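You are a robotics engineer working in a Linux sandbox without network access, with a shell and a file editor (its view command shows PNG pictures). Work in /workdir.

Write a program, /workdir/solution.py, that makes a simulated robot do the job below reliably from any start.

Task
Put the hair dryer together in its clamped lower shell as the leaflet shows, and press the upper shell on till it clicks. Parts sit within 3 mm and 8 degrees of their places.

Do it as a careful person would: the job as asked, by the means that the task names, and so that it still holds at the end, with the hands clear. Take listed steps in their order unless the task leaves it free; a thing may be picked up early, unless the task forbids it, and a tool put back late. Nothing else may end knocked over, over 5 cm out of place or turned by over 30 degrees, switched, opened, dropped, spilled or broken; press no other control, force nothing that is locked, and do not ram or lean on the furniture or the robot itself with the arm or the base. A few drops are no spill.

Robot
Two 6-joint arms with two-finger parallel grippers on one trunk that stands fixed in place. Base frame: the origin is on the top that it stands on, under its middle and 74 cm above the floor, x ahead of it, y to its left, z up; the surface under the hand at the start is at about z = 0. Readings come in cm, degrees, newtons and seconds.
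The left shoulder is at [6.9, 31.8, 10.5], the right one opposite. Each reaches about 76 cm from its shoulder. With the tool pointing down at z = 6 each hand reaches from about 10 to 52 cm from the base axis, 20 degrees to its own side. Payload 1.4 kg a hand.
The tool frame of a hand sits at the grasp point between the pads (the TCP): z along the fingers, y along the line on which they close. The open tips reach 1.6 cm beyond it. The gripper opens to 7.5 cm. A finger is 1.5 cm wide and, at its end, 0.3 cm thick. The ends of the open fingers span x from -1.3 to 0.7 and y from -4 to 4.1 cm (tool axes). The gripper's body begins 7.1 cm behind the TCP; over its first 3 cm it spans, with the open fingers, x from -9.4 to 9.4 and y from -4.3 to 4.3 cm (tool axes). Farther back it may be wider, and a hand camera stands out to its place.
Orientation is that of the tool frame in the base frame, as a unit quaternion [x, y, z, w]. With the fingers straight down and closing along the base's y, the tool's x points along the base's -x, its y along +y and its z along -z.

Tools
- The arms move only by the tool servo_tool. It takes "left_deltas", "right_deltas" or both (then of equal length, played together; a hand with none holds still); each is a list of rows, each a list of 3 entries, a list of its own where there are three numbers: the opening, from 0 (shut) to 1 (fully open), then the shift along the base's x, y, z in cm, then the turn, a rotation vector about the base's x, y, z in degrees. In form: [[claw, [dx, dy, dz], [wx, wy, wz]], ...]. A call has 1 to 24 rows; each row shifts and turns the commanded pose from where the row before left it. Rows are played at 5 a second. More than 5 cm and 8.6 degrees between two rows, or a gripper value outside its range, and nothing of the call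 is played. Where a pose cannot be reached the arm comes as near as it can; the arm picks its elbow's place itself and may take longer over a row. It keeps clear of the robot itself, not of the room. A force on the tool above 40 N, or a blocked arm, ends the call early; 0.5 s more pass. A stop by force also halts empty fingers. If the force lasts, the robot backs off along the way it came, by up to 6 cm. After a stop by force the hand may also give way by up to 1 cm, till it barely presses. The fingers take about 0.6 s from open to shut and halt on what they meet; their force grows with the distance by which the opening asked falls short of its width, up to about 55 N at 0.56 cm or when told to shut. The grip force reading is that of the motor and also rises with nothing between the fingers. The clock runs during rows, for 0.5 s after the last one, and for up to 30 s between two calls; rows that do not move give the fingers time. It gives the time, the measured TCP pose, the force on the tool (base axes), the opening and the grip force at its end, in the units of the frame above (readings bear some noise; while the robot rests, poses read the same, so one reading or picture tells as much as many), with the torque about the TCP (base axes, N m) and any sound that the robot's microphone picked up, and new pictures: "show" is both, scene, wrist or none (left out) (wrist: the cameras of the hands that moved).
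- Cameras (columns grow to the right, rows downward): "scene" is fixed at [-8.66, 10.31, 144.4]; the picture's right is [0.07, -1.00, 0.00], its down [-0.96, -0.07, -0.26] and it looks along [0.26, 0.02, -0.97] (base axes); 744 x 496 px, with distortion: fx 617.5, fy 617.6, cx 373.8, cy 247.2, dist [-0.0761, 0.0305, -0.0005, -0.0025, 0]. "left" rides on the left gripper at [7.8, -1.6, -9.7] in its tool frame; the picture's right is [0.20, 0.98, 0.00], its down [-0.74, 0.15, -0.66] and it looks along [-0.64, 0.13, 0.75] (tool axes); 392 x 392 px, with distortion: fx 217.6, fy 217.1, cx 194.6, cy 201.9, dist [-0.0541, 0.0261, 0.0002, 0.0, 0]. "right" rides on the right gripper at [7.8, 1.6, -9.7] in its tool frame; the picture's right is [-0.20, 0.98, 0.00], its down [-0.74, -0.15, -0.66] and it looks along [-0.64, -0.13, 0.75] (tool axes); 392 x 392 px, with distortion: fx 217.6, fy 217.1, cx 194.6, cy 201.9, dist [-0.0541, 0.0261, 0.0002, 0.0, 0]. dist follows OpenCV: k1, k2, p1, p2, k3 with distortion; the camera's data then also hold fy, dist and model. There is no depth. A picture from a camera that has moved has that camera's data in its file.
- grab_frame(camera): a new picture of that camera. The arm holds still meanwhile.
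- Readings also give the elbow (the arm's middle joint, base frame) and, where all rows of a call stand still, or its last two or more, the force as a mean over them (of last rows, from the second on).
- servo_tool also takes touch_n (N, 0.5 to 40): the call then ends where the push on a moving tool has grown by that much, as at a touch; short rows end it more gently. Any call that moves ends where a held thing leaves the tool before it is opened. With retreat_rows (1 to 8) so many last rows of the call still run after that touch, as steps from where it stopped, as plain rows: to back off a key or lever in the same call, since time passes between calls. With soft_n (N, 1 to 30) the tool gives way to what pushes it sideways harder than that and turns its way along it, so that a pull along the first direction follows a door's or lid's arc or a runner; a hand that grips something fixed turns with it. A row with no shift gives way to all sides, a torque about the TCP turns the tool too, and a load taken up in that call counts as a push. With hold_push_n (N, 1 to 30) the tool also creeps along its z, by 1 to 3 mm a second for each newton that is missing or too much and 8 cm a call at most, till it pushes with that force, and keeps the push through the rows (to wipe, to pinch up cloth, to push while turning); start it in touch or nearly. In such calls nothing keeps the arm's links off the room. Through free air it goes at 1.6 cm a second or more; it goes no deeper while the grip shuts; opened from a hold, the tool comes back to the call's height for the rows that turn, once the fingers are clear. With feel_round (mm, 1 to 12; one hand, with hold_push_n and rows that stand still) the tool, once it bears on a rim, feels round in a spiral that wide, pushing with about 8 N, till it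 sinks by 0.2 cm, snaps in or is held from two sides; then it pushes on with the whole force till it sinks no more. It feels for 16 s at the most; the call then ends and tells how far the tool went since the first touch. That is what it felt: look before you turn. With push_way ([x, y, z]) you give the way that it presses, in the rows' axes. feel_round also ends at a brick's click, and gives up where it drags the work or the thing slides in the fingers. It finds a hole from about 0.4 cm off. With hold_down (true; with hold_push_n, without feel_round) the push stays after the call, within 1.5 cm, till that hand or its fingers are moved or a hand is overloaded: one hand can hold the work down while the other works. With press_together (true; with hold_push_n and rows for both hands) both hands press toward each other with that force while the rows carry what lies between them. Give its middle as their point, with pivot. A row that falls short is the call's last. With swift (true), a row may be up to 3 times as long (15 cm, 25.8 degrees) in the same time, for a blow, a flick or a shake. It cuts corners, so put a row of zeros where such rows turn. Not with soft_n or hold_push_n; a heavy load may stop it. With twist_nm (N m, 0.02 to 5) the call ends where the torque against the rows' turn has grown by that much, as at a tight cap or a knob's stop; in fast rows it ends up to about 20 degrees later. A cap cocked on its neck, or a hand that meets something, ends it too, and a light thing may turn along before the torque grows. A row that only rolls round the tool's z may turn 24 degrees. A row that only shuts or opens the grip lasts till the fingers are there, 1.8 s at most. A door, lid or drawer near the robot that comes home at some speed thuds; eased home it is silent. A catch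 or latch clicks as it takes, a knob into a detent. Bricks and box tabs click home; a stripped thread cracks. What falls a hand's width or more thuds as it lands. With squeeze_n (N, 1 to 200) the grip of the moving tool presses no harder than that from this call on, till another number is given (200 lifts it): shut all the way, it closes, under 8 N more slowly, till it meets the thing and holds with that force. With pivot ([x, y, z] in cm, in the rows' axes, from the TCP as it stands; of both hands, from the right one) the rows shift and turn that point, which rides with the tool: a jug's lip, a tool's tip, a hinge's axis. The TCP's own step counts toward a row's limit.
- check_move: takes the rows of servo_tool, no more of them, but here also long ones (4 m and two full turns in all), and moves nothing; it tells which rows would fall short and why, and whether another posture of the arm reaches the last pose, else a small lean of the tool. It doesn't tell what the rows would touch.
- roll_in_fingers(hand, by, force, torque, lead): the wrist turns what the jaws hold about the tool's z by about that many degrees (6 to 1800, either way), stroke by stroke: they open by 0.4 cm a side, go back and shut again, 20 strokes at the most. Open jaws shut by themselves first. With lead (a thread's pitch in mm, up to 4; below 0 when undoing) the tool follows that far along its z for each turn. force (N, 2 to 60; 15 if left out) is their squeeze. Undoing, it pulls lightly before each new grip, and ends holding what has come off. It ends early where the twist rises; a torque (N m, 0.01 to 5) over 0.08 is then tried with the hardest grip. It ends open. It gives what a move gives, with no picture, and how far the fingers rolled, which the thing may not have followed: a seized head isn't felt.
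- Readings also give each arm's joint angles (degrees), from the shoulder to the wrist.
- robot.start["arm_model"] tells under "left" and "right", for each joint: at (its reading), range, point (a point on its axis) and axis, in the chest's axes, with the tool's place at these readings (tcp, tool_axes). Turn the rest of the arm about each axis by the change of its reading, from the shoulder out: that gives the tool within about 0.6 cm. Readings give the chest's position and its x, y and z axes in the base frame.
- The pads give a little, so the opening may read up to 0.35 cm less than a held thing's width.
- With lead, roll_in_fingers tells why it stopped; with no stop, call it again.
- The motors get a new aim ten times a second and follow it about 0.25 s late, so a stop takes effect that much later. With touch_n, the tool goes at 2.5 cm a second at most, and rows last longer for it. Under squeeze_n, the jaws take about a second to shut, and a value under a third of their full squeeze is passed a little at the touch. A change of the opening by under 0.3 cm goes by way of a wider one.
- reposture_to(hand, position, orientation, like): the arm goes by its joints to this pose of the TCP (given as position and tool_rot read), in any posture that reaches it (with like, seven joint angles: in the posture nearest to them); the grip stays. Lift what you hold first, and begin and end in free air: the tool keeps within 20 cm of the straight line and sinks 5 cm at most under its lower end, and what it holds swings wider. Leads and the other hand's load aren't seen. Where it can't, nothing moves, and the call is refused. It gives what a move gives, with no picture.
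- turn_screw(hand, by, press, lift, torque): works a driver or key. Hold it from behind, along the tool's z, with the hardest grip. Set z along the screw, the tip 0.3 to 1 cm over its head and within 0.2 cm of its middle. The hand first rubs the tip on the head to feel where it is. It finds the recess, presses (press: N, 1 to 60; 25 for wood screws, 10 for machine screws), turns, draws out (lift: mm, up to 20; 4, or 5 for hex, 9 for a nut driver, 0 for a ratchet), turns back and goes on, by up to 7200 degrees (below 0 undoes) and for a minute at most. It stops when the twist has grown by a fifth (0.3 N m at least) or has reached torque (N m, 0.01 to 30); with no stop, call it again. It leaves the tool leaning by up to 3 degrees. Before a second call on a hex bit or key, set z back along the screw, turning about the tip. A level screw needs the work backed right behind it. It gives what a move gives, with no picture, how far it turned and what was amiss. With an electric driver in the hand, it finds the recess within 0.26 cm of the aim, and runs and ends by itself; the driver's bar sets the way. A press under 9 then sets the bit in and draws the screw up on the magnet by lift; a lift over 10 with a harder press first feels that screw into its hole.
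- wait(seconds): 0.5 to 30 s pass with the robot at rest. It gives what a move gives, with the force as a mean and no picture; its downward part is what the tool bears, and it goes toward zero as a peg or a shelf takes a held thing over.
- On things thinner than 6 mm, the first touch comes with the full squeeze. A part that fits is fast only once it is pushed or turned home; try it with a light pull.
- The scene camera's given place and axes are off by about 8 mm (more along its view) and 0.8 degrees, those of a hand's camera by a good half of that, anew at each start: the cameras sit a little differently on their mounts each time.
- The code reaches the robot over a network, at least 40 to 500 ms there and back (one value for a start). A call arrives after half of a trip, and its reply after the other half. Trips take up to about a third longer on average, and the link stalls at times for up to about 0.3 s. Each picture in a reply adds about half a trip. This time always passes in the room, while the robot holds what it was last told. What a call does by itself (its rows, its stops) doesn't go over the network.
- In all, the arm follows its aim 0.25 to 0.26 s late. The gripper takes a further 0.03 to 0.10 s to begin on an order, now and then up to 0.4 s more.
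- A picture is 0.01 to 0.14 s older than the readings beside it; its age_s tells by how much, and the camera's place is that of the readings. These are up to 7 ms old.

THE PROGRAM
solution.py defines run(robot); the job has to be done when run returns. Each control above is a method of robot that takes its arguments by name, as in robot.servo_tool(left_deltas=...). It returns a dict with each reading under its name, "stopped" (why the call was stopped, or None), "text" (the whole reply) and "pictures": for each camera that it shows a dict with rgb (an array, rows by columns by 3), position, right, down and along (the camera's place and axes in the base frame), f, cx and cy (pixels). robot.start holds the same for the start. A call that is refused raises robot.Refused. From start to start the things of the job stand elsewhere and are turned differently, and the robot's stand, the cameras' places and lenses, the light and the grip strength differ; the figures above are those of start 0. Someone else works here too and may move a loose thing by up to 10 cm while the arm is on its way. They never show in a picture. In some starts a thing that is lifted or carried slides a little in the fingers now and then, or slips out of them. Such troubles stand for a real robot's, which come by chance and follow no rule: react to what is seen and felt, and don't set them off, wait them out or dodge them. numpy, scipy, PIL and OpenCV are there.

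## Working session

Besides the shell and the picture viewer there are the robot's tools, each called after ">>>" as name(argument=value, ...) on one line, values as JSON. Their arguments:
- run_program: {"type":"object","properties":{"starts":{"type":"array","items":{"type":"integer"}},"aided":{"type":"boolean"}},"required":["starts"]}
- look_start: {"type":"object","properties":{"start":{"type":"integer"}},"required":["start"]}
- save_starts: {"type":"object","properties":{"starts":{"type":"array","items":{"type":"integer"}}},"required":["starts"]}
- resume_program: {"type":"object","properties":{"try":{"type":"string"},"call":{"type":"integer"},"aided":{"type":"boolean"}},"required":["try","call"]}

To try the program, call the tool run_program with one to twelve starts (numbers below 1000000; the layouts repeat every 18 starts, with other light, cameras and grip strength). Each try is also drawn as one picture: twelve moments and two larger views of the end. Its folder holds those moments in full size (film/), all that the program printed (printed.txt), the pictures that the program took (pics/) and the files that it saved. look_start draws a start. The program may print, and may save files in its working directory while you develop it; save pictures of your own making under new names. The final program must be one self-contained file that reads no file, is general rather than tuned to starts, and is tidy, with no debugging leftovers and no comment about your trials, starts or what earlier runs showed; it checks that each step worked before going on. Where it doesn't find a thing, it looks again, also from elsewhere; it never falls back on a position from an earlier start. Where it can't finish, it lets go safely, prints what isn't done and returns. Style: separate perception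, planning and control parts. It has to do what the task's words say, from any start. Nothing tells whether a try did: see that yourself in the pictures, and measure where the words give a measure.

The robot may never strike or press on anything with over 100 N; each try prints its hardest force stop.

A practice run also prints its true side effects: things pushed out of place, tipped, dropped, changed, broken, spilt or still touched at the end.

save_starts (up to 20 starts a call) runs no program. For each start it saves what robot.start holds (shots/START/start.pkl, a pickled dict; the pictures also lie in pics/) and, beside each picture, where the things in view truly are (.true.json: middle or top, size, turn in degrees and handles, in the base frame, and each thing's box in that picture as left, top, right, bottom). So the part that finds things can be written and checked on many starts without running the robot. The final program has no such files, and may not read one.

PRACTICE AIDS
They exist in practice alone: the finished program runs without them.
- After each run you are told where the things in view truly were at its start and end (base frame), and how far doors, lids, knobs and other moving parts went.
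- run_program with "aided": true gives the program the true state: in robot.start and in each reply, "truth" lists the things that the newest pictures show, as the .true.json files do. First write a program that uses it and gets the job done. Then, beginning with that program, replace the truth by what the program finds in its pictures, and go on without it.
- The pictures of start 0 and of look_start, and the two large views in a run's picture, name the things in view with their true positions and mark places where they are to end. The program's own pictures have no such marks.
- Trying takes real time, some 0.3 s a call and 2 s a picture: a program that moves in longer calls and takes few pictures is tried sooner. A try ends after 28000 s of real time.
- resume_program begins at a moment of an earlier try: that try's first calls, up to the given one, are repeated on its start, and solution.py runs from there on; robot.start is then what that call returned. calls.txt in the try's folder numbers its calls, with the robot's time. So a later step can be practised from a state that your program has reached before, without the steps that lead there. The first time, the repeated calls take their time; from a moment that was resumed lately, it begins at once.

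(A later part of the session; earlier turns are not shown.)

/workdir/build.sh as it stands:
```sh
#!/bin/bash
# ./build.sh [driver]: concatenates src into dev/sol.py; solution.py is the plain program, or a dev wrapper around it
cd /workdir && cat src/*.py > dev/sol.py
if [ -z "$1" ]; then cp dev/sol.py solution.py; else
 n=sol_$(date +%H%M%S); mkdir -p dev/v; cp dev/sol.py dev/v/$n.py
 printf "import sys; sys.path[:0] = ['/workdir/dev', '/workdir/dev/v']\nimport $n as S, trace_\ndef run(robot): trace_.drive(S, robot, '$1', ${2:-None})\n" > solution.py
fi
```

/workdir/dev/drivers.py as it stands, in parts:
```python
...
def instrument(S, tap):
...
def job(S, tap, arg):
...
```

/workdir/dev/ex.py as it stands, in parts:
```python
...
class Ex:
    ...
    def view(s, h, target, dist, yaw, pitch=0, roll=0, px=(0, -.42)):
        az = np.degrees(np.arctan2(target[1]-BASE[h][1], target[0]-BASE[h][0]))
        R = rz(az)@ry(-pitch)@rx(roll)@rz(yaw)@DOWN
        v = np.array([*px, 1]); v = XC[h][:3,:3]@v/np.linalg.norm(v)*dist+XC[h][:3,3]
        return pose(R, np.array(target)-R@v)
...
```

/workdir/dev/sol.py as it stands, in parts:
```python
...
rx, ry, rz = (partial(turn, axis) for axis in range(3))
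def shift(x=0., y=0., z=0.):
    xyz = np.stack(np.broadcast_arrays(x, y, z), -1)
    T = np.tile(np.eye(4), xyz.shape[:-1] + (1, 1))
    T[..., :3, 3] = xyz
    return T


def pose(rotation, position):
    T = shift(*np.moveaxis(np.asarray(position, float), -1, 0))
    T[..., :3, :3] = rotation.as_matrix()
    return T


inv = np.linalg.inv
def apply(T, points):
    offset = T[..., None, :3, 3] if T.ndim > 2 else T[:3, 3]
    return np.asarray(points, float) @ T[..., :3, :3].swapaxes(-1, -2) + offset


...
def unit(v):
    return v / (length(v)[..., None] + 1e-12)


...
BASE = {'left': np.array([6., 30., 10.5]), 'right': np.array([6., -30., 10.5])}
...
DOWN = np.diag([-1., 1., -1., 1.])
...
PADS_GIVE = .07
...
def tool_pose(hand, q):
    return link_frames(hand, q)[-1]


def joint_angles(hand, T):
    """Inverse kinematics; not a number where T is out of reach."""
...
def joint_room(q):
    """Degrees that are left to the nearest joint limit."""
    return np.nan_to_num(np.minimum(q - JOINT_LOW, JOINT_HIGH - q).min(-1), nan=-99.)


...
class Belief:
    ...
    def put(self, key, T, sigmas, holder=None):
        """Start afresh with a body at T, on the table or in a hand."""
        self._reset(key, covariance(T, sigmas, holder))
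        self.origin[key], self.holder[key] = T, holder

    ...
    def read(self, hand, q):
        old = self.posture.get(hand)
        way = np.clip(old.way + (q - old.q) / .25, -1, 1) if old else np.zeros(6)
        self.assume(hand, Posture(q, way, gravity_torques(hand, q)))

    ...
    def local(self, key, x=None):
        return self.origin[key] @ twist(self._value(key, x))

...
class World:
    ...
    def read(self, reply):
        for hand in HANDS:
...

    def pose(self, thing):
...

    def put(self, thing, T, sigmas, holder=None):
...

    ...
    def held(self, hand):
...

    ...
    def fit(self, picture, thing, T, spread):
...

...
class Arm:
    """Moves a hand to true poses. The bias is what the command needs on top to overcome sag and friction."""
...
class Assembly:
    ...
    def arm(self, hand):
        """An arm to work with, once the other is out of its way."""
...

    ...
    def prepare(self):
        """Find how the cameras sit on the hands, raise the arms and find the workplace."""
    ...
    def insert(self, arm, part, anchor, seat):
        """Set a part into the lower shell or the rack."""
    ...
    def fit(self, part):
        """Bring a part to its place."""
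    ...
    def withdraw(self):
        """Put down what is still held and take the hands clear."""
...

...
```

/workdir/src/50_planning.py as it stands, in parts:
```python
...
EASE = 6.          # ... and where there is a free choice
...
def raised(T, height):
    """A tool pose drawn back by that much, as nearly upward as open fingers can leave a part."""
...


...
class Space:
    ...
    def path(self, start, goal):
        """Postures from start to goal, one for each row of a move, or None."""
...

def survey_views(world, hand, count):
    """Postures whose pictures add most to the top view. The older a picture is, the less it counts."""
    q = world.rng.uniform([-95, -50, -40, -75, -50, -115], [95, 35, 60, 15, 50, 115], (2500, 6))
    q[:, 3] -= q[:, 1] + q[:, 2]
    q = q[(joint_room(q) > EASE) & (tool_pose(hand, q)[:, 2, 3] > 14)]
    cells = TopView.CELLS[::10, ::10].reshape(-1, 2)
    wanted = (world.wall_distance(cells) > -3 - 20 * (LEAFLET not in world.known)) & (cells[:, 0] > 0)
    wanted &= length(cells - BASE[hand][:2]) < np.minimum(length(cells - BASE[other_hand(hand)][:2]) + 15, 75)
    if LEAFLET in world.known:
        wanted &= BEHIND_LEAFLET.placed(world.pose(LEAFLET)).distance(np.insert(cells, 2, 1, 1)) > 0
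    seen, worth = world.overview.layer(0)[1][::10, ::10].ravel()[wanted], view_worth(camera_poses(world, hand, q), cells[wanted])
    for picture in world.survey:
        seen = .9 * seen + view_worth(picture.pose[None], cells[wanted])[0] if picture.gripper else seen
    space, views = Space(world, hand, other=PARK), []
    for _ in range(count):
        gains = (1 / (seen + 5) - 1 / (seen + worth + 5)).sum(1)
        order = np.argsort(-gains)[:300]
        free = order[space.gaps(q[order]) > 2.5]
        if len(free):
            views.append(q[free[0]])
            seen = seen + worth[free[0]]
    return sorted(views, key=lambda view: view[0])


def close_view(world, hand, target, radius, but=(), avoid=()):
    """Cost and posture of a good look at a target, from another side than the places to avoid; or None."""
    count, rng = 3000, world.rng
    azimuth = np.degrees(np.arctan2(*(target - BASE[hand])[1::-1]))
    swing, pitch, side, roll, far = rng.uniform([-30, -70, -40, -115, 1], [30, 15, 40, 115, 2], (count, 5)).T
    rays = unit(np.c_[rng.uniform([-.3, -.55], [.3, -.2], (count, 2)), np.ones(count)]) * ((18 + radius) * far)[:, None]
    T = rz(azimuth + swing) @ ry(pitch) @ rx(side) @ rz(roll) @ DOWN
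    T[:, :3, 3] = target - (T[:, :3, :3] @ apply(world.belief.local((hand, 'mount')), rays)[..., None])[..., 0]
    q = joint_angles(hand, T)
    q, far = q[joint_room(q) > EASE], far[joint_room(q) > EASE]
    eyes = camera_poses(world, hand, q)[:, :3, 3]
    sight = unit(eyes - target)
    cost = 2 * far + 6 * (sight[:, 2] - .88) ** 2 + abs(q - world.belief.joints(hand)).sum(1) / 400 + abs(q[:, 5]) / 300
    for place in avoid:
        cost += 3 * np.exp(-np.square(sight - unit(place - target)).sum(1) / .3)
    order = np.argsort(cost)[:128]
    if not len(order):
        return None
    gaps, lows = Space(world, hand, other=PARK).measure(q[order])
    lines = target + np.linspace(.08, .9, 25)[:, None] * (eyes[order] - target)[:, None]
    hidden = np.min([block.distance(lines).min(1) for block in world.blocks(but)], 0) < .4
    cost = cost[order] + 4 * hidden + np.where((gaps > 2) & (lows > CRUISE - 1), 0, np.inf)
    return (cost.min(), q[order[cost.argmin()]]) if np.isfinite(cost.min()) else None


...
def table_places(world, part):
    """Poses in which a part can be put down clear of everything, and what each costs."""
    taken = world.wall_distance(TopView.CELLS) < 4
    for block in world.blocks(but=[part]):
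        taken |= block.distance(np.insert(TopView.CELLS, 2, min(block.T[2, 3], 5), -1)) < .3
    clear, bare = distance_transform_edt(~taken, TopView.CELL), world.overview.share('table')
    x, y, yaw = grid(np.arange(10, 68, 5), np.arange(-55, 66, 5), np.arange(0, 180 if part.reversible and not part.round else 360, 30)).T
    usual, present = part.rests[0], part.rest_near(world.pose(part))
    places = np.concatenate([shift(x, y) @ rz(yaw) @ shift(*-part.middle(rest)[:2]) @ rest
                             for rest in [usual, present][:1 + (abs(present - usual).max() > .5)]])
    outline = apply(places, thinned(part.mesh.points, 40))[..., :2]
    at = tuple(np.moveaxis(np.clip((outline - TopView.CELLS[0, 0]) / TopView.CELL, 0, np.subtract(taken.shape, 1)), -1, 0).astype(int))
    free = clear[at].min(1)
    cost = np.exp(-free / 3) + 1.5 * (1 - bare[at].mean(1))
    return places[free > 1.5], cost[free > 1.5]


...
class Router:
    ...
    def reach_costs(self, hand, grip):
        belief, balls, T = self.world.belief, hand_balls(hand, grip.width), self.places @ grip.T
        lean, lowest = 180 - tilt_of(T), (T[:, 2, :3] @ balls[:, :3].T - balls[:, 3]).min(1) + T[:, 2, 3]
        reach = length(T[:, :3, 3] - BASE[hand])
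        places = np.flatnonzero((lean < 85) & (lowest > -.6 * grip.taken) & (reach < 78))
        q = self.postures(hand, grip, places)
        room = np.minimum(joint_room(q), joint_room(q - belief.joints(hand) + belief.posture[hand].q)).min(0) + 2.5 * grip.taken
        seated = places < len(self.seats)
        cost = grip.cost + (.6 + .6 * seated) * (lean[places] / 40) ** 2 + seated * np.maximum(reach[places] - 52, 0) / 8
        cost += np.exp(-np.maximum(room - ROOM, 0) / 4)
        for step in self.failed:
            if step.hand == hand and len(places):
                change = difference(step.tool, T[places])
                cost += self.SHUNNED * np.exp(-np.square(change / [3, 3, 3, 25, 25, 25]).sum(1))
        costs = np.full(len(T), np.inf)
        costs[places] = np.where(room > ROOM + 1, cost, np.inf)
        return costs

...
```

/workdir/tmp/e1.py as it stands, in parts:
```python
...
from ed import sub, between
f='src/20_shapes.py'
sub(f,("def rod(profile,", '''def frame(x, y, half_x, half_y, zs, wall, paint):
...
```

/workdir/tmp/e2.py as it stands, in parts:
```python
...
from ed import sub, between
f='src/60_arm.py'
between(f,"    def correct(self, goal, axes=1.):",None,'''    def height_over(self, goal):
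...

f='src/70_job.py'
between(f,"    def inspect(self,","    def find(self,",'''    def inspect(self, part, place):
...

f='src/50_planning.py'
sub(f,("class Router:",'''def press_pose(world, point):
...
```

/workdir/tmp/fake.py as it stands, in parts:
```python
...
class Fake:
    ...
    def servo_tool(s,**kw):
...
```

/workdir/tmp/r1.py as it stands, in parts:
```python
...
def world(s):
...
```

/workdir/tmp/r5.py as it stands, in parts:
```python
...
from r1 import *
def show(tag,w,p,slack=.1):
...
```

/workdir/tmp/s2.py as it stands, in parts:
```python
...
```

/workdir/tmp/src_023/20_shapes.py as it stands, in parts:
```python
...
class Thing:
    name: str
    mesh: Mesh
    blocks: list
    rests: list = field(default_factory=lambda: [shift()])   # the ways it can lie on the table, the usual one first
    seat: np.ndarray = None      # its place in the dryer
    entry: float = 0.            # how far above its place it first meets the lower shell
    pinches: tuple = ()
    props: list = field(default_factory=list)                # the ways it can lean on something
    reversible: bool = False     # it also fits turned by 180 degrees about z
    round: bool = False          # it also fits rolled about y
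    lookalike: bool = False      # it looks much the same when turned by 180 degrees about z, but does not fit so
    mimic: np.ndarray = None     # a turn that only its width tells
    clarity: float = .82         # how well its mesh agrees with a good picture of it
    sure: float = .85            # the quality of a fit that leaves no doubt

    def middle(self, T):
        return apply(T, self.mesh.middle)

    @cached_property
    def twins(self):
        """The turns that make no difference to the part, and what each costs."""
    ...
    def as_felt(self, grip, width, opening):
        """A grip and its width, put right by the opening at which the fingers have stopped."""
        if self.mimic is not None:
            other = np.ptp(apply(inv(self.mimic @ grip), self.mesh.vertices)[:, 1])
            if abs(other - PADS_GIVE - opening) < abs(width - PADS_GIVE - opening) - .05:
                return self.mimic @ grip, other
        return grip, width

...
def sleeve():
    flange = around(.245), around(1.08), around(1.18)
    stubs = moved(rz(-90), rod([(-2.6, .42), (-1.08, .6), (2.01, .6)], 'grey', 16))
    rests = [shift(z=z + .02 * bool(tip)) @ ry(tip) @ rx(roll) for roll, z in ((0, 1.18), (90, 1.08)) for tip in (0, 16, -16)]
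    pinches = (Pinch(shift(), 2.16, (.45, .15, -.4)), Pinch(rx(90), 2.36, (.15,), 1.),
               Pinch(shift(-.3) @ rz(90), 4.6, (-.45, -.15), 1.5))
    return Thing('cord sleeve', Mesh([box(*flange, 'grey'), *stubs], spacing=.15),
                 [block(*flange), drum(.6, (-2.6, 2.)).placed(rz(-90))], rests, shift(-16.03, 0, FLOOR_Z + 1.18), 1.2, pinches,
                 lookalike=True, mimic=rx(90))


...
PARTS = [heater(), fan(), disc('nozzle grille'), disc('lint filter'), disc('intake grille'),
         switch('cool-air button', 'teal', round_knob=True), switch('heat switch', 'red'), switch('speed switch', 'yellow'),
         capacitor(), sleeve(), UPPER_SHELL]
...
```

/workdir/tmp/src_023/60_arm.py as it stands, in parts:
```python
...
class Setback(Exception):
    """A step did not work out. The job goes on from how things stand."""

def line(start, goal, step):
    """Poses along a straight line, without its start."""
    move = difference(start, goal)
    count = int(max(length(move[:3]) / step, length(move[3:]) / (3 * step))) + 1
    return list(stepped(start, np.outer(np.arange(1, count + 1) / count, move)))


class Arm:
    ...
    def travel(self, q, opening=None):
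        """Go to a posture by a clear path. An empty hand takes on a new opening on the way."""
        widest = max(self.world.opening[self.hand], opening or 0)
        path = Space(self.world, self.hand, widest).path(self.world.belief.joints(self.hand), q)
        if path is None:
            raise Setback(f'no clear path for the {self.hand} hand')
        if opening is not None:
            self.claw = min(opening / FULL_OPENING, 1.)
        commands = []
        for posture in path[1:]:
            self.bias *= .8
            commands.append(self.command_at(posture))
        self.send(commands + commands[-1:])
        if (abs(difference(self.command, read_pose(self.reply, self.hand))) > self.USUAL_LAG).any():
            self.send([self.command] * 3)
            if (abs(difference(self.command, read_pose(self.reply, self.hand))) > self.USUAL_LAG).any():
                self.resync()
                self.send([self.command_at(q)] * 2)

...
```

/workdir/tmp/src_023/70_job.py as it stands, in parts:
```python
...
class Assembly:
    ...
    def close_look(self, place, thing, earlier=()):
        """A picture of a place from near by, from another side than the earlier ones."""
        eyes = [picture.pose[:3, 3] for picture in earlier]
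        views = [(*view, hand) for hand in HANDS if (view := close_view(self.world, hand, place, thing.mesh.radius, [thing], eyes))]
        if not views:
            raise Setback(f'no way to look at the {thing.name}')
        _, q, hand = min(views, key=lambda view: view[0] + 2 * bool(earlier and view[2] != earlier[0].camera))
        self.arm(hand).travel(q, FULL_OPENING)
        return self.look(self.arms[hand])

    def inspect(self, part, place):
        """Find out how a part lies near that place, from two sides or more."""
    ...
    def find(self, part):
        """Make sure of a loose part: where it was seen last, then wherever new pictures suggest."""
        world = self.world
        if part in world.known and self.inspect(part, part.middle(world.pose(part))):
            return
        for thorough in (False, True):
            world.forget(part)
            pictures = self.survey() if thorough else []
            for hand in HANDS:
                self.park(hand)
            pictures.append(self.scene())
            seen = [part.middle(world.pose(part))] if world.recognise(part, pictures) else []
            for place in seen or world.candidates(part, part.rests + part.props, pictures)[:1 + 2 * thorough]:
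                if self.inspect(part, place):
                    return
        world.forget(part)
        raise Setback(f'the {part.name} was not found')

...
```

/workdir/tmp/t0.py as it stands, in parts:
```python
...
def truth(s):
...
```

View /workdir/tmp/a.png

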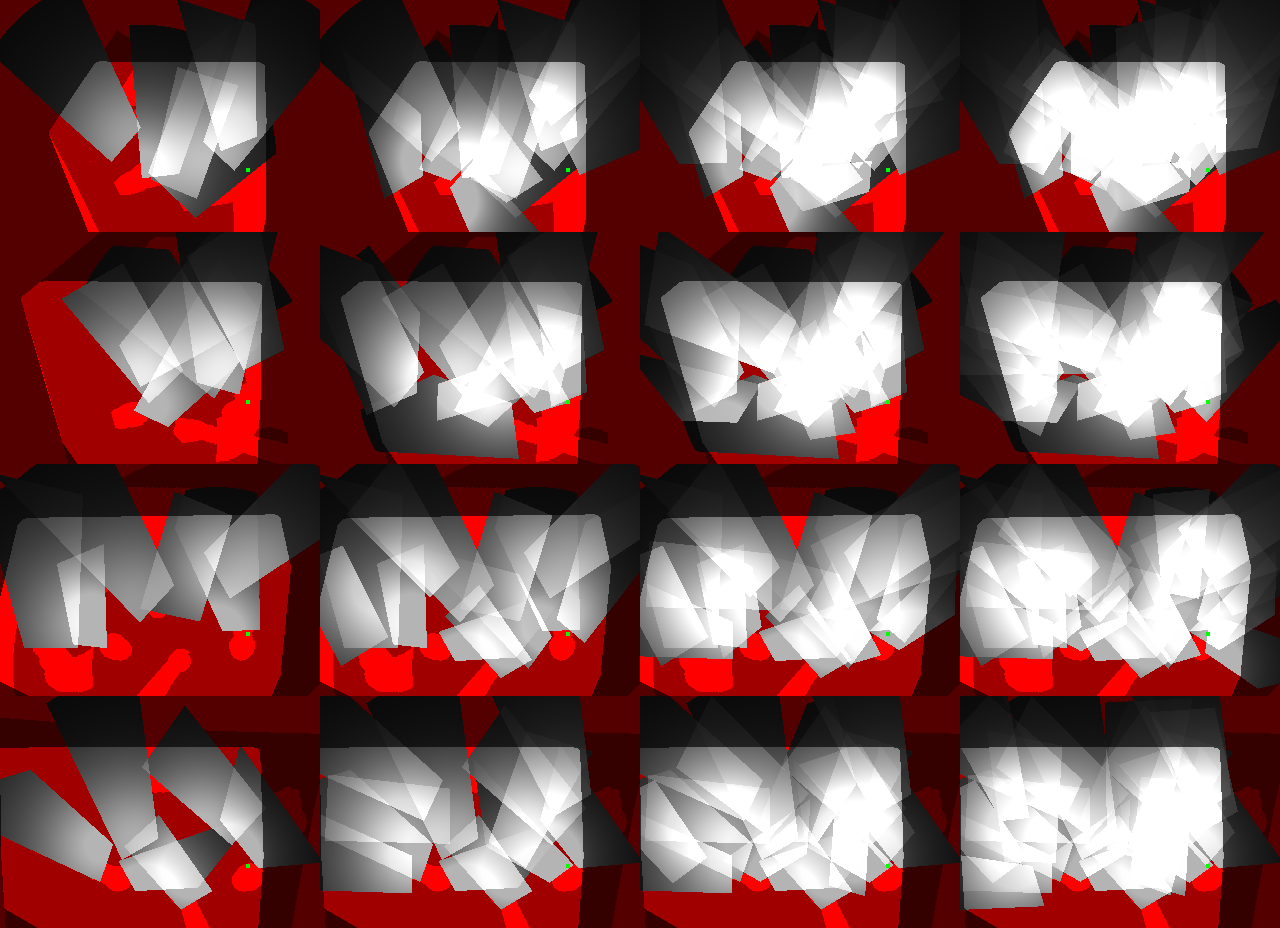

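```bash
cd /workdir; python - <<'E'
import sys; sys.path.insert(0,'dev'); from ed import sub
sub('src/50_planning.py',
('''def survey_views(world, hand, count):
    """Postures whose pictures add most to the top view. The older a picture is, the less it counts."""
    q = world.rng.uniform([-95, -50, -40, -75, -50, -115], [95, 35, 60, 15, 50, 115], (2500, 6))
    q[:, 3] -= q[:, 1] + q[:, 2]
    q = q[(joint_room(q) > EASE) & (tool_pose(hand, q)[:, 2, 3] > 14)]
''','''def aimed_postures(world, hand, targets, distances):
    """Random postures in which a hand's camera looks at the targets from those distances."""
    count, rng = len(distances), world.rng
    azimuth = np.degrees(np.arctan2(*(targets - BASE[hand]).T[1::-1]))
    swing, pitch, side, roll = rng.uniform([-30, -70, -40, -115], [30, 15, 40, 115], (count, 4)).T
    rays = unit(np.c_[rng.uniform([-.3, -.55], [.3, -.2], (count, 2)), np.ones(count)]) * distances[:, None]
    T = rz(azimuth + swing) @ ry(pitch) @ rx(side) @ rz(roll) @ DOWN
    T[:, :3, 3] = targets - (T[:, :3, :3] @ apply(world.belief.local((hand, 'mount')), rays)[..., None])[..., 0]
    return joint_angles(hand, T)


def survey_views(world, hand, count):
    """Postures whose pictures add most to the top view. The older a picture is, the less it counts."""
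'''),
('''    seen, worth = world.overview''','''    targets = np.insert(world.rng.choice(cells[wanted], 20000), 2, 0, 1)
    q = aimed_postures(world, hand, targets, world.rng.uniform(25, 65, len(targets)))
    q = q[(joint_room(q) > EASE) & (tool_pose(hand, q)[:, 2, 3] > 14)]
    print(len(q))
    seen, worth = world.overview'''),
('''    count, rng = 3000, world.rng
    azimuth = np.degrees(np.arctan2(*(target - BASE[hand])[1::-1]))
    swing, pitch, side, roll, far = rng.uniform([-30, -70, -40, -115, 1], [30, 15, 40, 115, 2], (count, 5)).T
    rays = unit(np.c_[rng.uniform([-.3, -.55], [.3, -.2], (count, 2)), np.ones(count)]) * ((18 + radius) * far)[:, None]
    T = rz(azimuth + swing) @ ry(pitch) @ rx(side) @ rz(roll) @ DOWN
    T[:, :3, 3] = target - (T[:, :3, :3] @ apply(world.belief.local((hand, 'mount')), rays)[..., None])[..., 0]
    q = joint_angles(hand, T)
''','''    far = world.rng.uniform(1, 2, 3000)
    q = aimed_postures(world, hand, target, (18 + radius) * far)
'''))
E
./build.sh; rm -f tmp/a.png; time python tmp/s2.py 023_start52 023_start53 023_start39 023_start42 | tr '\n' ' '
```

```text
1273 1274 1249 1325 1235 1339 1257 1309 1468 1439 1466 1401 1556 1451 1506 1419 1593 1388 1601 1395 1683 1389 1600 1419 1495 1433 1532 1417 1497 1376 1495 1384 
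real	0m24.647s
user	0m34.376s
sys	0m0.447s
```

View /workdir/tmp/a.png

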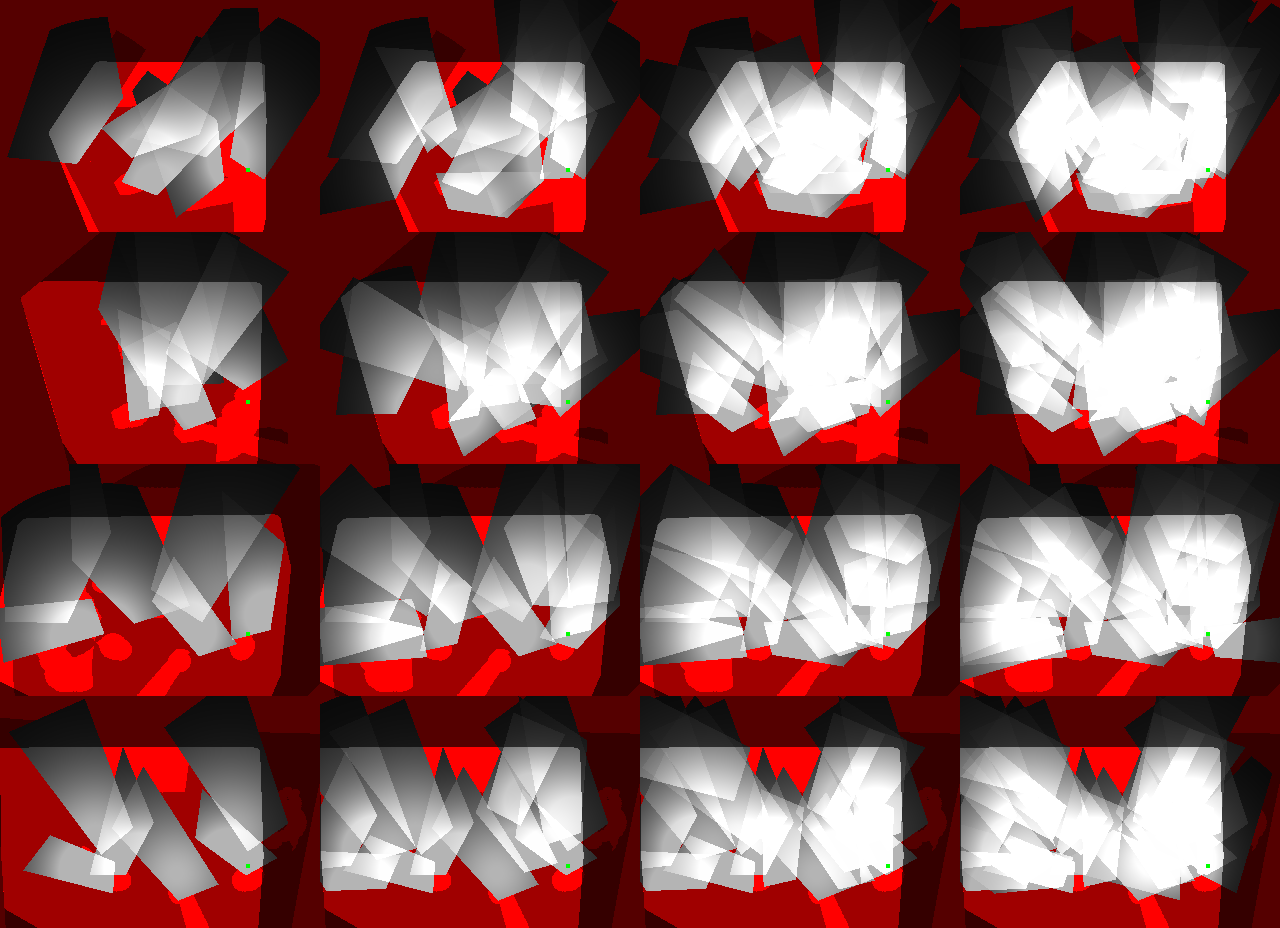

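```bash
cd /workdir; python - <<'E'
import sys; sys.path.insert(0,'dev'); from ed import sub
sub('src/50_planning.py',("    print(len(q))\n",""))
E
for r in 39 42 48; do echo == $r; grep -E "LET GO cord|ROUTE cord|SETBACK|recognise cord|opening" runs/023_start$r/log.txt | awk '/cord/{f=1} f' | grep -B12 -m1 -A6 "ROUTE cord sleeve NONE" | cut -c1-190; done
```

```text
== 39
[588] recognise cord sleeve [588] q0.00  12s
[590] recognise cord sleeve [588, 590] q0.00  16s
[590] SETBACK the cord sleeve was not found
[594] recognise cord sleeve [594] q0.00  4s
[596] recognise cord sleeve [596] q0.00  4s
[598] recognise cord sleeve [596, 598] q0.62 at [31.6  33.83  3.91] y23 err [11.7  61.93  2.81] y56 (t90) 16s
[600] recognise cord sleeve [596, 598, 600] q0.00  15s
[616] recognise cord sleeve [602, 604, 606, 609, 612, 614, 616] q1.11 at [ 20.24 -28.4    1.18] y-124 err [ 0.34 -0.3   0.08] y89 (t90) 1s
[618] recognise cord sleeve [618] q1.06 at [ 20.35 -28.29   1.19] y-124 err [ 0.45 -0.19  0.09] y89 (t90) 0s
[620] recognise cord sleeve [618, 620] q1.07 at [ 20.22 -28.28   1.21] y-124 err [ 0.32 -0.18  0.11] y89 (t90) 1s
[620] ROUTE cord sleeve right lean10 w2.2 to [25.  9.] 0.3 (0s)
[637] opening right 0.00 -> 2.31 grip 31.0
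[639] ROUTE cord sleeve NONE
[639] ROUTE cord sleeve NONE
[641] ROUTE cord sleeve NONE
[641] ROUTE cord sleeve NONE
[643] ROUTE cord sleeve NONE
[643] ROUTE cord sleeve NONE
[645] ROUTE cord sleeve NONE
== 42
[574] recognise cord sleeve [569, 572, 574] q1.08 at [ 16.28 -29.16   1.17] y-162 err [ 0.48 -0.16 -0.03] y1 (t0) 1s
[574] ROUTE cord sleeve right lean40 w2.2 to [25.  0.] > left lean0 w2.2 to [24. 20.] 7.4 (2s)
[582] opening right 0.00 -> 2.12 grip 31.5
[584] ROUTE cord sleeve right lean39 w2.2 to [25.  0.] > left lean0 w2.2 to [24. 20.] 2.7 (0s)
[585] LET GO cord sleeve at [ 26.67 -24.97  11.37]
[586] SETBACK let go
[590] recognise cord sleeve [590] q0.94 at [ 30.93 -20.56   1.48] y-175 err [0.03 0.14 0.08] y-90 (t90) 4s
[592] recognise cord sleeve [590, 592] q0.96 at [ 30.98 -20.44   1.47] y-174 err [0.08 0.26 0.07] y-89 (t90) 1s
[594] recognise cord sleeve [590, 592, 594] q0.94 at [ 30.96 -20.45   1.47] y-174 err [0.06 0.25 0.07] y-89 (t90) 2s
[597] recognise cord sleeve [590, 592, 594, 597] q0.95 at [ 30.96 -20.45   1.47] y-174 err [0.06 0.25 0.07] y-89 (t90) 2s
[597] ROUTE cord sleeve right lean0 w2.2 to [25. -5.] > left lean0 w2.2 to [24. 20.] 2.2 (0s)
[606] opening right 0.00 -> 2.35 grip 31.5
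[608] ROUTE cord sleeve NONE
[608] ROUTE cord sleeve NONE
[610] ROUTE cord sleeve NONE
[610] ROUTE cord sleeve NONE
[612] ROUTE cord sleeve NONE
[612] ROUTE cord sleeve NONE
[614] ROUTE cord sleeve NONE
== 48
[523] ROUTE cord sleeve left lean8 w2.2 to [25. 19.] 0.1 (0s)
[524] LET GO cord sleeve at [22.91 -8.49 12.94]
[525] SETBACK let go
[529] recognise cord sleeve [529] q1.05 at [19.92 -7.36  1.03] y-135 err [-0.28 -0.66  0.03] y-74 (t90) 1s
[531] recognise cord sleeve [529, 531] q1.04 at [20.08 -7.15  1.09] y-134 err [-0.12 -0.45  0.09] y-73 (t90) 2s
[534] recognise cord sleeve [529, 531, 534] q1.03 at [19.94 -7.07  1.15] y-135 err [-0.26 -0.37  0.15] y-74 (t90) 2s
[536] recognise cord sleeve [529, 531, 534, 536] q0.96 at [20.21 -7.19  1.08] y-134 err [ 0.01 -0.49  0.08] y-73 (t90) 2s
[538] recognise cord sleeve [538] q0.85 at [20.05 -7.04  1.12] y-151 err [-0.15 -0.34  0.12] y90 (t90) 1s
[540] recognise cord sleeve [540] q1.04 at [20.18 -6.99  1.01] y-136 err [-0.02 -0.29  0.01] y-75 (t90) 1s
[542] recognise cord sleeve [540, 542] q1.01 at [20.13 -7.03  1.21] y-151 err [-0.07 -0.33  0.21] y90 (t90) 1s
[542] ROUTE cord sleeve left lean10 w2.2 to [25. 19.] 1.2 (0s)
[554] opening left 0.00 -> 2.27 grip 31.5
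[556] ROUTE cord sleeve NONE
[556] ROUTE cord sleeve NONE
[558] ROUTE cord sleeve NONE
[558] ROUTE cord sleeve NONE
[560] ROUTE cord sleeve NONE
[560] ROUTE cord sleeve NONE
[562] ROUTE cord sleeve NONE
```

```bash
cd /workdir; cat src/10_geometry.py
```

```text
"""Assemble a hair dryer in its clamped lower shell with two light arms.

Perception  finds the workplace and the parts by fitting shape models to the pictures. One Kalman filter holds
            their poses together with the errors of the arms and cameras.
Planning    chooses views, grips (by way of the table where one grip will not do) and clear paths.
Control     moves the arms, checks each grip and each fit, and tries again where one fails.

Lengths are in cm, angles in degrees, poses are 4 x 4 matrices. The dryer's frame has its origin on the table under
the crossing of barrel and handle, y toward the nozzle and x away from the handle. A fitted part has the same axes.
"""
from contextlib import contextmanager, suppress
from dataclasses import dataclass, field
from functools import cached_property, partial
from itertools import product

import cv2
import numpy as np
from scipy.ndimage import distance_transform_edt
from scipy.spatial import ConvexHull
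from scipy.spatial.transform import Rotation

# ======================================================================================================================
# Geometry
# ======================================================================================================================

DEG = np.pi / 180


def turn(axis, degrees):
    angle = np.radians(degrees)
    T = np.tile(np.eye(4), np.shape(angle) + (1, 1))
    i, j = (axis + 1) % 3, (axis + 2) % 3
    T[..., i, i] = T[..., j, j] = np.cos(angle)
    T[..., j, i], T[..., i, j] = np.sin(angle), -np.sin(angle)
    return T


rx, ry, rz = (partial(turn, axis) for axis in range(3))


def shift(x=0., y=0., z=0.):
    xyz = np.stack(np.broadcast_arrays(x, y, z), -1)
    T = np.tile(np.eye(4), xyz.shape[:-1] + (1, 1))
    T[..., :3, 3] = xyz
    return T


def pose(rotation, position):
    T = shift(*np.moveaxis(np.asarray(position, float), -1, 0))
    T[..., :3, :3] = rotation.as_matrix()
    return T


inv = np.linalg.inv


def apply(T, points):
    offset = T[..., None, :3, 3] if T.ndim > 2 else T[:3, 3]
    return np.asarray(points, float) @ T[..., :3, :3].swapaxes(-1, -2) + offset


def length(v):
    return np.sqrt(np.square(v).sum(-1))


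def unit(v):
    return v / (length(v)[..., None] + 1e-12)


def twist(x):
    """Pose from a shift and a rotation vector in radians."""
    return pose(Rotation.from_rotvec(x[..., 3:]), x[..., :3])


def untwist(T):
    return np.concatenate([T[..., :3, 3], Rotation.from_matrix(T[..., :3, :3]).as_rotvec()], -1)


def adjoint(T):
    """Takes a small twist in T's own frame to the same motion in its parent's."""
    R = T[:3, :3]
    return np.block([[R, np.cross(T[:3, 3], R.T).T], [0 * R, R]])


def difference(A, B):
    """Shift and turn (degrees) along the base's axes that take A to B."""
    rotation = Rotation.from_matrix(B[..., :3, :3] @ A[..., :3, :3].swapaxes(-1, -2))
    return np.concatenate([B[..., :3, 3] - A[..., :3, 3], rotation.as_rotvec(degrees=True)], -1)


def stepped(T, step):
    """The pose that differs from T by that shift and turn."""
    step = np.asarray(step, float)
    rotation = Rotation.from_rotvec(step[..., 3:], degrees=True) * Rotation.from_matrix(T[:3, :3])
    return pose(rotation, T[:3, 3] + step[..., :3])


def tilt_of(T):
    return np.degrees(np.arccos(np.clip(T[..., 2, 2], -1, 1)))


def upright(T, z):
    """The level pose at height z that is nearest to T."""
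    return shift(T[0, 3], T[1, 3], z) @ rz(np.degrees(np.arctan2(T[1, 0] - T[0, 1], T[0, 0] + T[1, 1])))


def grid(*axes):
    return np.stack(np.meshgrid(*axes, indexing='ij'), -1).reshape(-1, len(axes)).astype(float)


# ======================================================================================================================
# The robot
# ======================================================================================================================

HANDS = ('left', 'right')
BASE = {'left': np.array([6., 30., 10.5]), 'right': np.array([6., -30., 10.5])}
AXES = (2, 1, 1, 1, 0, 2)
LINKS = np.array([[2, 0, 0], [0, 0, 26.4], [24.5, 0, 6], [0, 0, -7.4], [0, 0, 0], [-4.4, 0, -16.63]])
LINK_MASSES = (0, 1.5, 1., .4, .4, .8)
JOINT_LOW = np.array([-148., -88., -66., -178., -88., -118.])
JOINT_HIGH = np.array([148., 118., 85., -2., 88., 118.])
DOWN = np.diag([-1., 1., -1., 1.])
FULL_OPENING = 7.5
TIP = 1.6
PADS_GIVE = .07

# Sections of a finger: z, back edge, front edge, inner face, outer face (the last two from the jaw's plane).
FINGER = np.array([[TIP, -.67, .6, 0, .256], [-1.14, -3.02, .635, .07, .716], [-3.42, -5.14, .665, .24, 1.635],
                   [-5.04, -7.19, .685, .345, 2.274], [-6.18, -9.5, .7, .42, 2.4]])

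# Balls (x, y, z, radius) that cover the links, each in its link's frame, and the hand without its fingers.
LINK_BALLS = [np.array(balls, float) for balls in (
    [[0, 0, -6.5, 4.5], [1, 0, -1, 5]],
    [[0, 0, 6, 3.7], [0, 0, 11, 3.5], [0, 0, 16, 3.5], [0, 0, 21, 3.8], [0, 0, 26.4, 4.8]],
    [[3, 0, 5, 4.5], [9, 0, 6, 3.3], [14, 0, 6, 3.3], [19, 0, 6, 3.3], [24.5, 0, 6, 4]],
    [[0, 0, -6, 3.8], [5, 0, -7.4, 4.2]])]
PALM_BALLS = np.array([[-4.4, 0, -14, 3.4], [-4.4, 0, -10.8, 3.6], [2, 0, -12.5, 1.5], [5, 0, -11.8, 1.5]]
                      + [[x, y, -7.9, 1.2] for x in (-8.5, -4.4, -.2) for y in (-3.5, 0, 3.5)])
CAMERA_BALL = {'left': [8.8, -1.8, -10.8, 2.4], 'right': [8.8, 1.8, -10.8, 2.4]}
ARM_BALL_COUNT = sum(map(len, LINK_BALLS))
BLUNT_BALL_COUNT = ARM_BALL_COUNT + len(PALM_BALLS) + 9    # with the camera and the fingers' roots


def link_frames(hand, q):
    """Frames of the six links and of the tool for joint angles q."""
    T, frames = shift(*BASE[hand]), []
    for k, (axis, link) in enumerate(zip(AXES, LINKS)):
        frames.append(T @ turn(axis, q[..., k]))
        T = frames[-1] @ shift(*link)
    return frames + [T @ DOWN]


def tool_pose(hand, q):
    return link_frames(hand, q)[-1]


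def joint_angles(hand, T):
    """Inverse kinematics; not a number where T is out of reach."""
    R = (T @ DOWN)[..., :3, :3]
    wrist = T[..., :3, 3] - R @ LINKS[5] - BASE[hand]
    swing = np.arctan2(wrist[..., 1], wrist[..., 0])
    M = rz(-swing / DEG)[..., :3, :3] @ R
    pitch = np.arctan2(M[..., 0, 2], M[..., 2, 2])
    out = length(wrist[..., :2]) - LINKS[3, 2] * np.sin(pitch) - LINKS[0, 0]
    up = wrist[..., 2] - LINKS[3, 2] * np.cos(pitch)
    upper, lower = length(LINKS[1]), length(LINKS[2])
    cosine = (out ** 2 + up ** 2 - upper ** 2 - lower ** 2) / (2 * upper * lower)
    bend = np.arccos(np.where(abs(cosine) <= 1, cosine, np.nan))
    shoulder = np.arctan2(out, up) - np.arctan2(lower * np.sin(bend), upper + lower * cosine)
    elbow = bend - np.arctan2(LINKS[2, 0], LINKS[2, 2])
    side, roll = -np.arcsin(np.clip(M[..., 1, 2], -1, 1)), np.arctan2(M[..., 1, 0], M[..., 1, 1])
    return np.stack([swing, shoulder, elbow, pitch - shoulder - elbow, side, roll], -1) / DEG


def joint_room(q):
    """Degrees that are left to the nearest joint limit."""
    return np.nan_to_num(np.minimum(q - JOINT_LOW, JOINT_HIGH - q).min(-1), nan=-99.)


def gravity_torques(hand, q):
    frames = link_frames(hand, q)
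    middles = np.array([apply(T, link / 2) for T, link in zip(frames, LINKS)])
    return np.array([np.cross(LINK_MASSES[k:] @ (middles[k:] - frames[k][:3, 3]), [0, 0, -.0981]) @ frames[k][:3, axis]
                     for k, axis in enumerate(AXES)])


def finger_balls(opening):
    balls = []
    for z in (-6.2, -5., -3.5, -2.2, -1.1, -.2, .45, 1., 1.45):
        back, front, inner, outer = (np.interp(-z, -FINGER[:, 0], column) for column in FINGER.T[1:])
        radius = (outer - inner) / 2
        for x in np.linspace(back + radius, front - radius, 3 if z > -3 else 4):
            balls += [[x, side * (opening / 2 + inner + radius), z, radius] for side in (-1, 1)]
    return np.array(balls)


def robot_balls(hand, q, opening, load=()):
    """Centres and radii of the balls that cover an arm, its hand and a load given in the tool's frame."""
    frames = link_frames(hand, q)
    tool = np.vstack([PALM_BALLS, CAMERA_BALL[hand], finger_balls(opening), *load])
    sets = list(zip(frames, LINK_BALLS)) + [(frames[-1], tool)]
    return (np.concatenate([apply(T, balls[:, :3]) for T, balls in sets], -2),
            np.concatenate([balls[:, 3] for _, balls in sets]))
```

```bash
cd /workdir; python - <<'E'
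import sys; sys.path.insert(0,'dev'); from ed import sub
sub('src/20_shapes.py',
('''    mimic: np.ndarray = None     # a turn that only its width tells
''','''    mimic: np.ndarray = None     # a turn between two of its rests that only its width tells
'''),
('''            other = np.ptp(apply(inv(self.mimic @ grip), self.mesh.vertices)[:, 1])
            if abs(other - PADS_GIVE - opening) < abs(width - PADS_GIVE - opening) - .05:
                return self.mimic @ grip, other
''','''            turned = min(self.mimic @ grip, inv(self.mimic) @ grip, key=lambda T: sum(self.rests)[2] @ T[:, 2])
            other = np.ptp(apply(inv(turned), self.mesh.vertices)[:, 1])
            if abs(other - PADS_GIVE - opening) < abs(width - PADS_GIVE - opening) - .05:
                return turned, other
'''))
sub('src/50_planning.py',
("(lowest > -.6 * grip.taken)","(lowest > .1 - self.slack - .6 * grip.taken)"))
sub('src/60_arm.py',
('''def line(start''','''class NoWay(Setback):
    """A move could not be planned, so it was not begun."""


def line(start'''),
("raise Setback(f'no clear path","raise NoWay(f'no clear path"))
sub('src/70_job.py',
("raise Setback(f'no way to look","raise NoWay(f'no way to look"),
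('''        if part in world.known and self.inspect(part, part.middle(world.pose(part))):
            return
''','''        with suppress(NoWay):
            if part in world.known and self.inspect(part, part.middle(world.pose(part))):
                return
'''),
('''                if self.inspect(part, place):
                    return
''','''                with suppress(NoWay):
                    if self.inspect(part, place):
                        return
'''))
E
./build.sh; cat > tmp/r6.py <<'E'
import sys; sys.path.insert(0,'tmp')
from r5 import *
p=S.PARTS[9]
for s,xy,yaw in [(3,(20,-28),-124),(6,(31,-20),-174),(12,(20,-7),-135),(9,(56,18),40),(10,(25,10),90)]:
    w=world(s)
    for o in S.PARTS[:9]: w.put(o,w.pose(S.LOWER_SHELL)@o.seat,[.1]*6)
    for believed,felt in ((0,2.31),(3,2.1)):
        w.put(p,S.shift(*xy)@S.rz(yaw)@p.rests[believed],[.1]*6)
        if believed: show(f'{s} lying rolled',w,p)
        hand='right' if xy[1]<-10 else 'left'; pinch=p.pinches[believed//3]
        for side in (0,180):
            grip=pinch.T@S.rz(side)@S.shift(0,0,.3+S.TIP)@S.DOWN; T=w.pose(p)@grip; q=S.joint_angles(hand,S.raised(T,3.5))
            if S.joint_room(q)>0: break
        else: print('unreachable'); continue
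        w.belief.read(hand,q)
        g,w.widths[hand]=p.as_felt(grip,pinch.width,felt); w.put(p,S.inv(g),[.1]*6,hand); print('up in part frame',w.pose(p)[2,:3])
        show(f'{s} held, believed {believed}',w,p)
E
python tmp/r6.py
```

```text
up in part frame [-0.  1. -0.]
3 held, believed 0 r -/-0 w2.4 to [ 30. -10.   1.] > l 30/-60 w4.6 to [25.  9.  5.] 9.4 4s
3 lying rolled r 0/0 w2.4 to [ 30. -10.   1.] > l 30/-60 w4.6 to [25.  9.  5.] 11.3 4s
unreachable
up in part frame [-0.  1.  0.]
6 held, believed 0 r -/0 w2.4 to [ 25. -15.   1.] > l 30/-60 w4.6 to [25. 19.  5.] 9.3 5s
6 lying rolled r 0/0 w2.4 to [ 25. -15.   1.] > l 30/-60 w4.6 to [25. 19.  5.] 11.3 4s
unreachable
up in part frame [0. 1. 0.]
12 held, believed 0 l -/-0 w2.4 to [10. 60.  1.] > l 30/-60 w4.6 to [25. 19.  5.] 9.3 4s
12 lying rolled r 0/0 w2.4 to [ 25. -15.   1.] > l 30/-60 w4.6 to [25. 19.  5.] 11.3 4s
unreachable
unreachable
9 lying rolled l -20/-20 w2.4 to [ 25. -15.   1.] > l 30/-60 w4.6 to [41. -5.  5.] 14.7 3s
unreachable
up in part frame [0. 1. 0.]
10 held, believed 0 NONE inf 3s
10 lying rolled NONE inf 2s
unreachable
```

```bash
cd /workdir; python - <<'E'
import sys; sys.path.insert(0,'dev'); from ed import sub
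sub('src/20_shapes.py',
('''    reversible: bool = False     # it also''','''    brinks: list = field(default_factory=list)               # poses from which it settles into its usual rest
    reversible: bool = False     # it also'''),
('''                 lookalike=True, mimic=rx(90))''','''                 brinks=[shift(z=1.53) @ rx(roll) for roll in (-25, 25)], lookalike=True, mimic=rx(90))'''))
sub('src/50_planning.py',
('''    places = np.concatenate([shift(x, y) @ rz(yaw) @ shift(*-part.middle(rest)[:2]) @ rest
                             for rest in [usual, present][:1 + (abs(present - usual).max() > .5)]])
''','''    rests = [usual, present, *part.brinks] if abs(present - usual).max() > .5 else [usual]
    places = np.concatenate([shift(x, y) @ rz(yaw) @ shift(*-part.middle(rest)[:2]) @ rest for rest in rests])
'''))
E
./build.sh; python tmp/r6.py
```

```text
up in part frame [-0.  1. -0.]
3 held, believed 0 r -/-65 w2.4 to [ 30. -10.   2.] > r 27/10 w2.2 to [25.  9.  5.] 4.7 6s
3 lying rolled r -30/35 w4.6 to [ 30. -10.   2.] > l -25/-0 w2.2 to [25.  9.  5.] 6.3 6s
unreachable
up in part frame [-0.  1.  0.]
6 held, believed 0 r -/65 w2.4 to [25. -5.  2.] > l -25/-0 w2.2 to [25. 19.  5.] 4.0 6s
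6 lying rolled r 0/65 w2.4 to [25. -5.  2.] > l -25/-0 w2.2 to [25. 19.  5.] 6.2 14s
unreachable
up in part frame [0. 1. 0.]
12 held, believed 0 l -/-65 w2.4 to [10. 60.  2.] > l -27/-10 w2.2 to [25. 19.  5.] 4.3 5s
12 lying rolled r 0/65 w2.4 to [25. -5.  2.] > l -25/-0 w2.2 to [25. 19.  5.] 6.2 17s
unreachable
unreachable
9 lying rolled l -20/-67 w2.4 to [ 25. -20.   2.] > r -27/-10 w2.2 to [41. -5.  5.] 10.0 8s
unreachable
up in part frame [0. 1. 0.]
10 held, believed 0 l -/65 w2.4 to [10. 60.  2.] > l 27/10 w2.2 to [20. 24.  5.] 4.7 4s
10 lying rolled l 20/-45 w4.6 to [10. 65.  2.] > l -27/-10 w2.2 to [20. 24.  5.] 6.6 5s
unreachable
```

```bash
cd /workdir; cat >> dev/drivers.py <<'E'
def roll(S, tap, arg):
    """lets go of the sleeve till it lies rolled"""
    log=instrument(S,tap); job=S.Assembly(tap); job.PATIENCE=7; part=S.PARTS[9]
    rng=np.random.default_rng(3); st={'left':int(rng.integers(8,14)),'drops':0}; old=S.Arm.send
    def send(arm,commands,**k):
        commands=list(commands)
        if abs(tap.truth.get('cord sleeve',{}).get('tilt',0))>45: st['drops']=9
        if arm.world.held(arm.hand) is not part or st['drops']>3: return old(arm,commands,**k)
        if st['left']>len(commands): st['left']-=len(commands); return old(arm,commands,**k)
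        old(arm,commands[:st['left']],**k); st['left']=int(rng.integers(8,14)); st['drops']+=1
        log('LET GO',part.name,'at',part.middle(arm.world.pose(part)))
        c=min(1,(arm.world.opening[arm.hand]+1)/7.5); z=[0,0,0]
        arm.reply=tap.servo_tool(**{arm.hand+'_deltas':[[c,z,z]]*3+[[0,z,z]]*2},show='none'); arm.world.read(arm.reply)
        raise S.Setback('let go')
    S.Arm.send=send
    job.prepare()
    try: job.fit(part)
    except S.Setback as e: print('GAVE UP',e)
    print('fitted',[p.name[:6] for p in job.fitted])
    job.withdraw()
E
./build.sh roll
```

```text
(no output)
```

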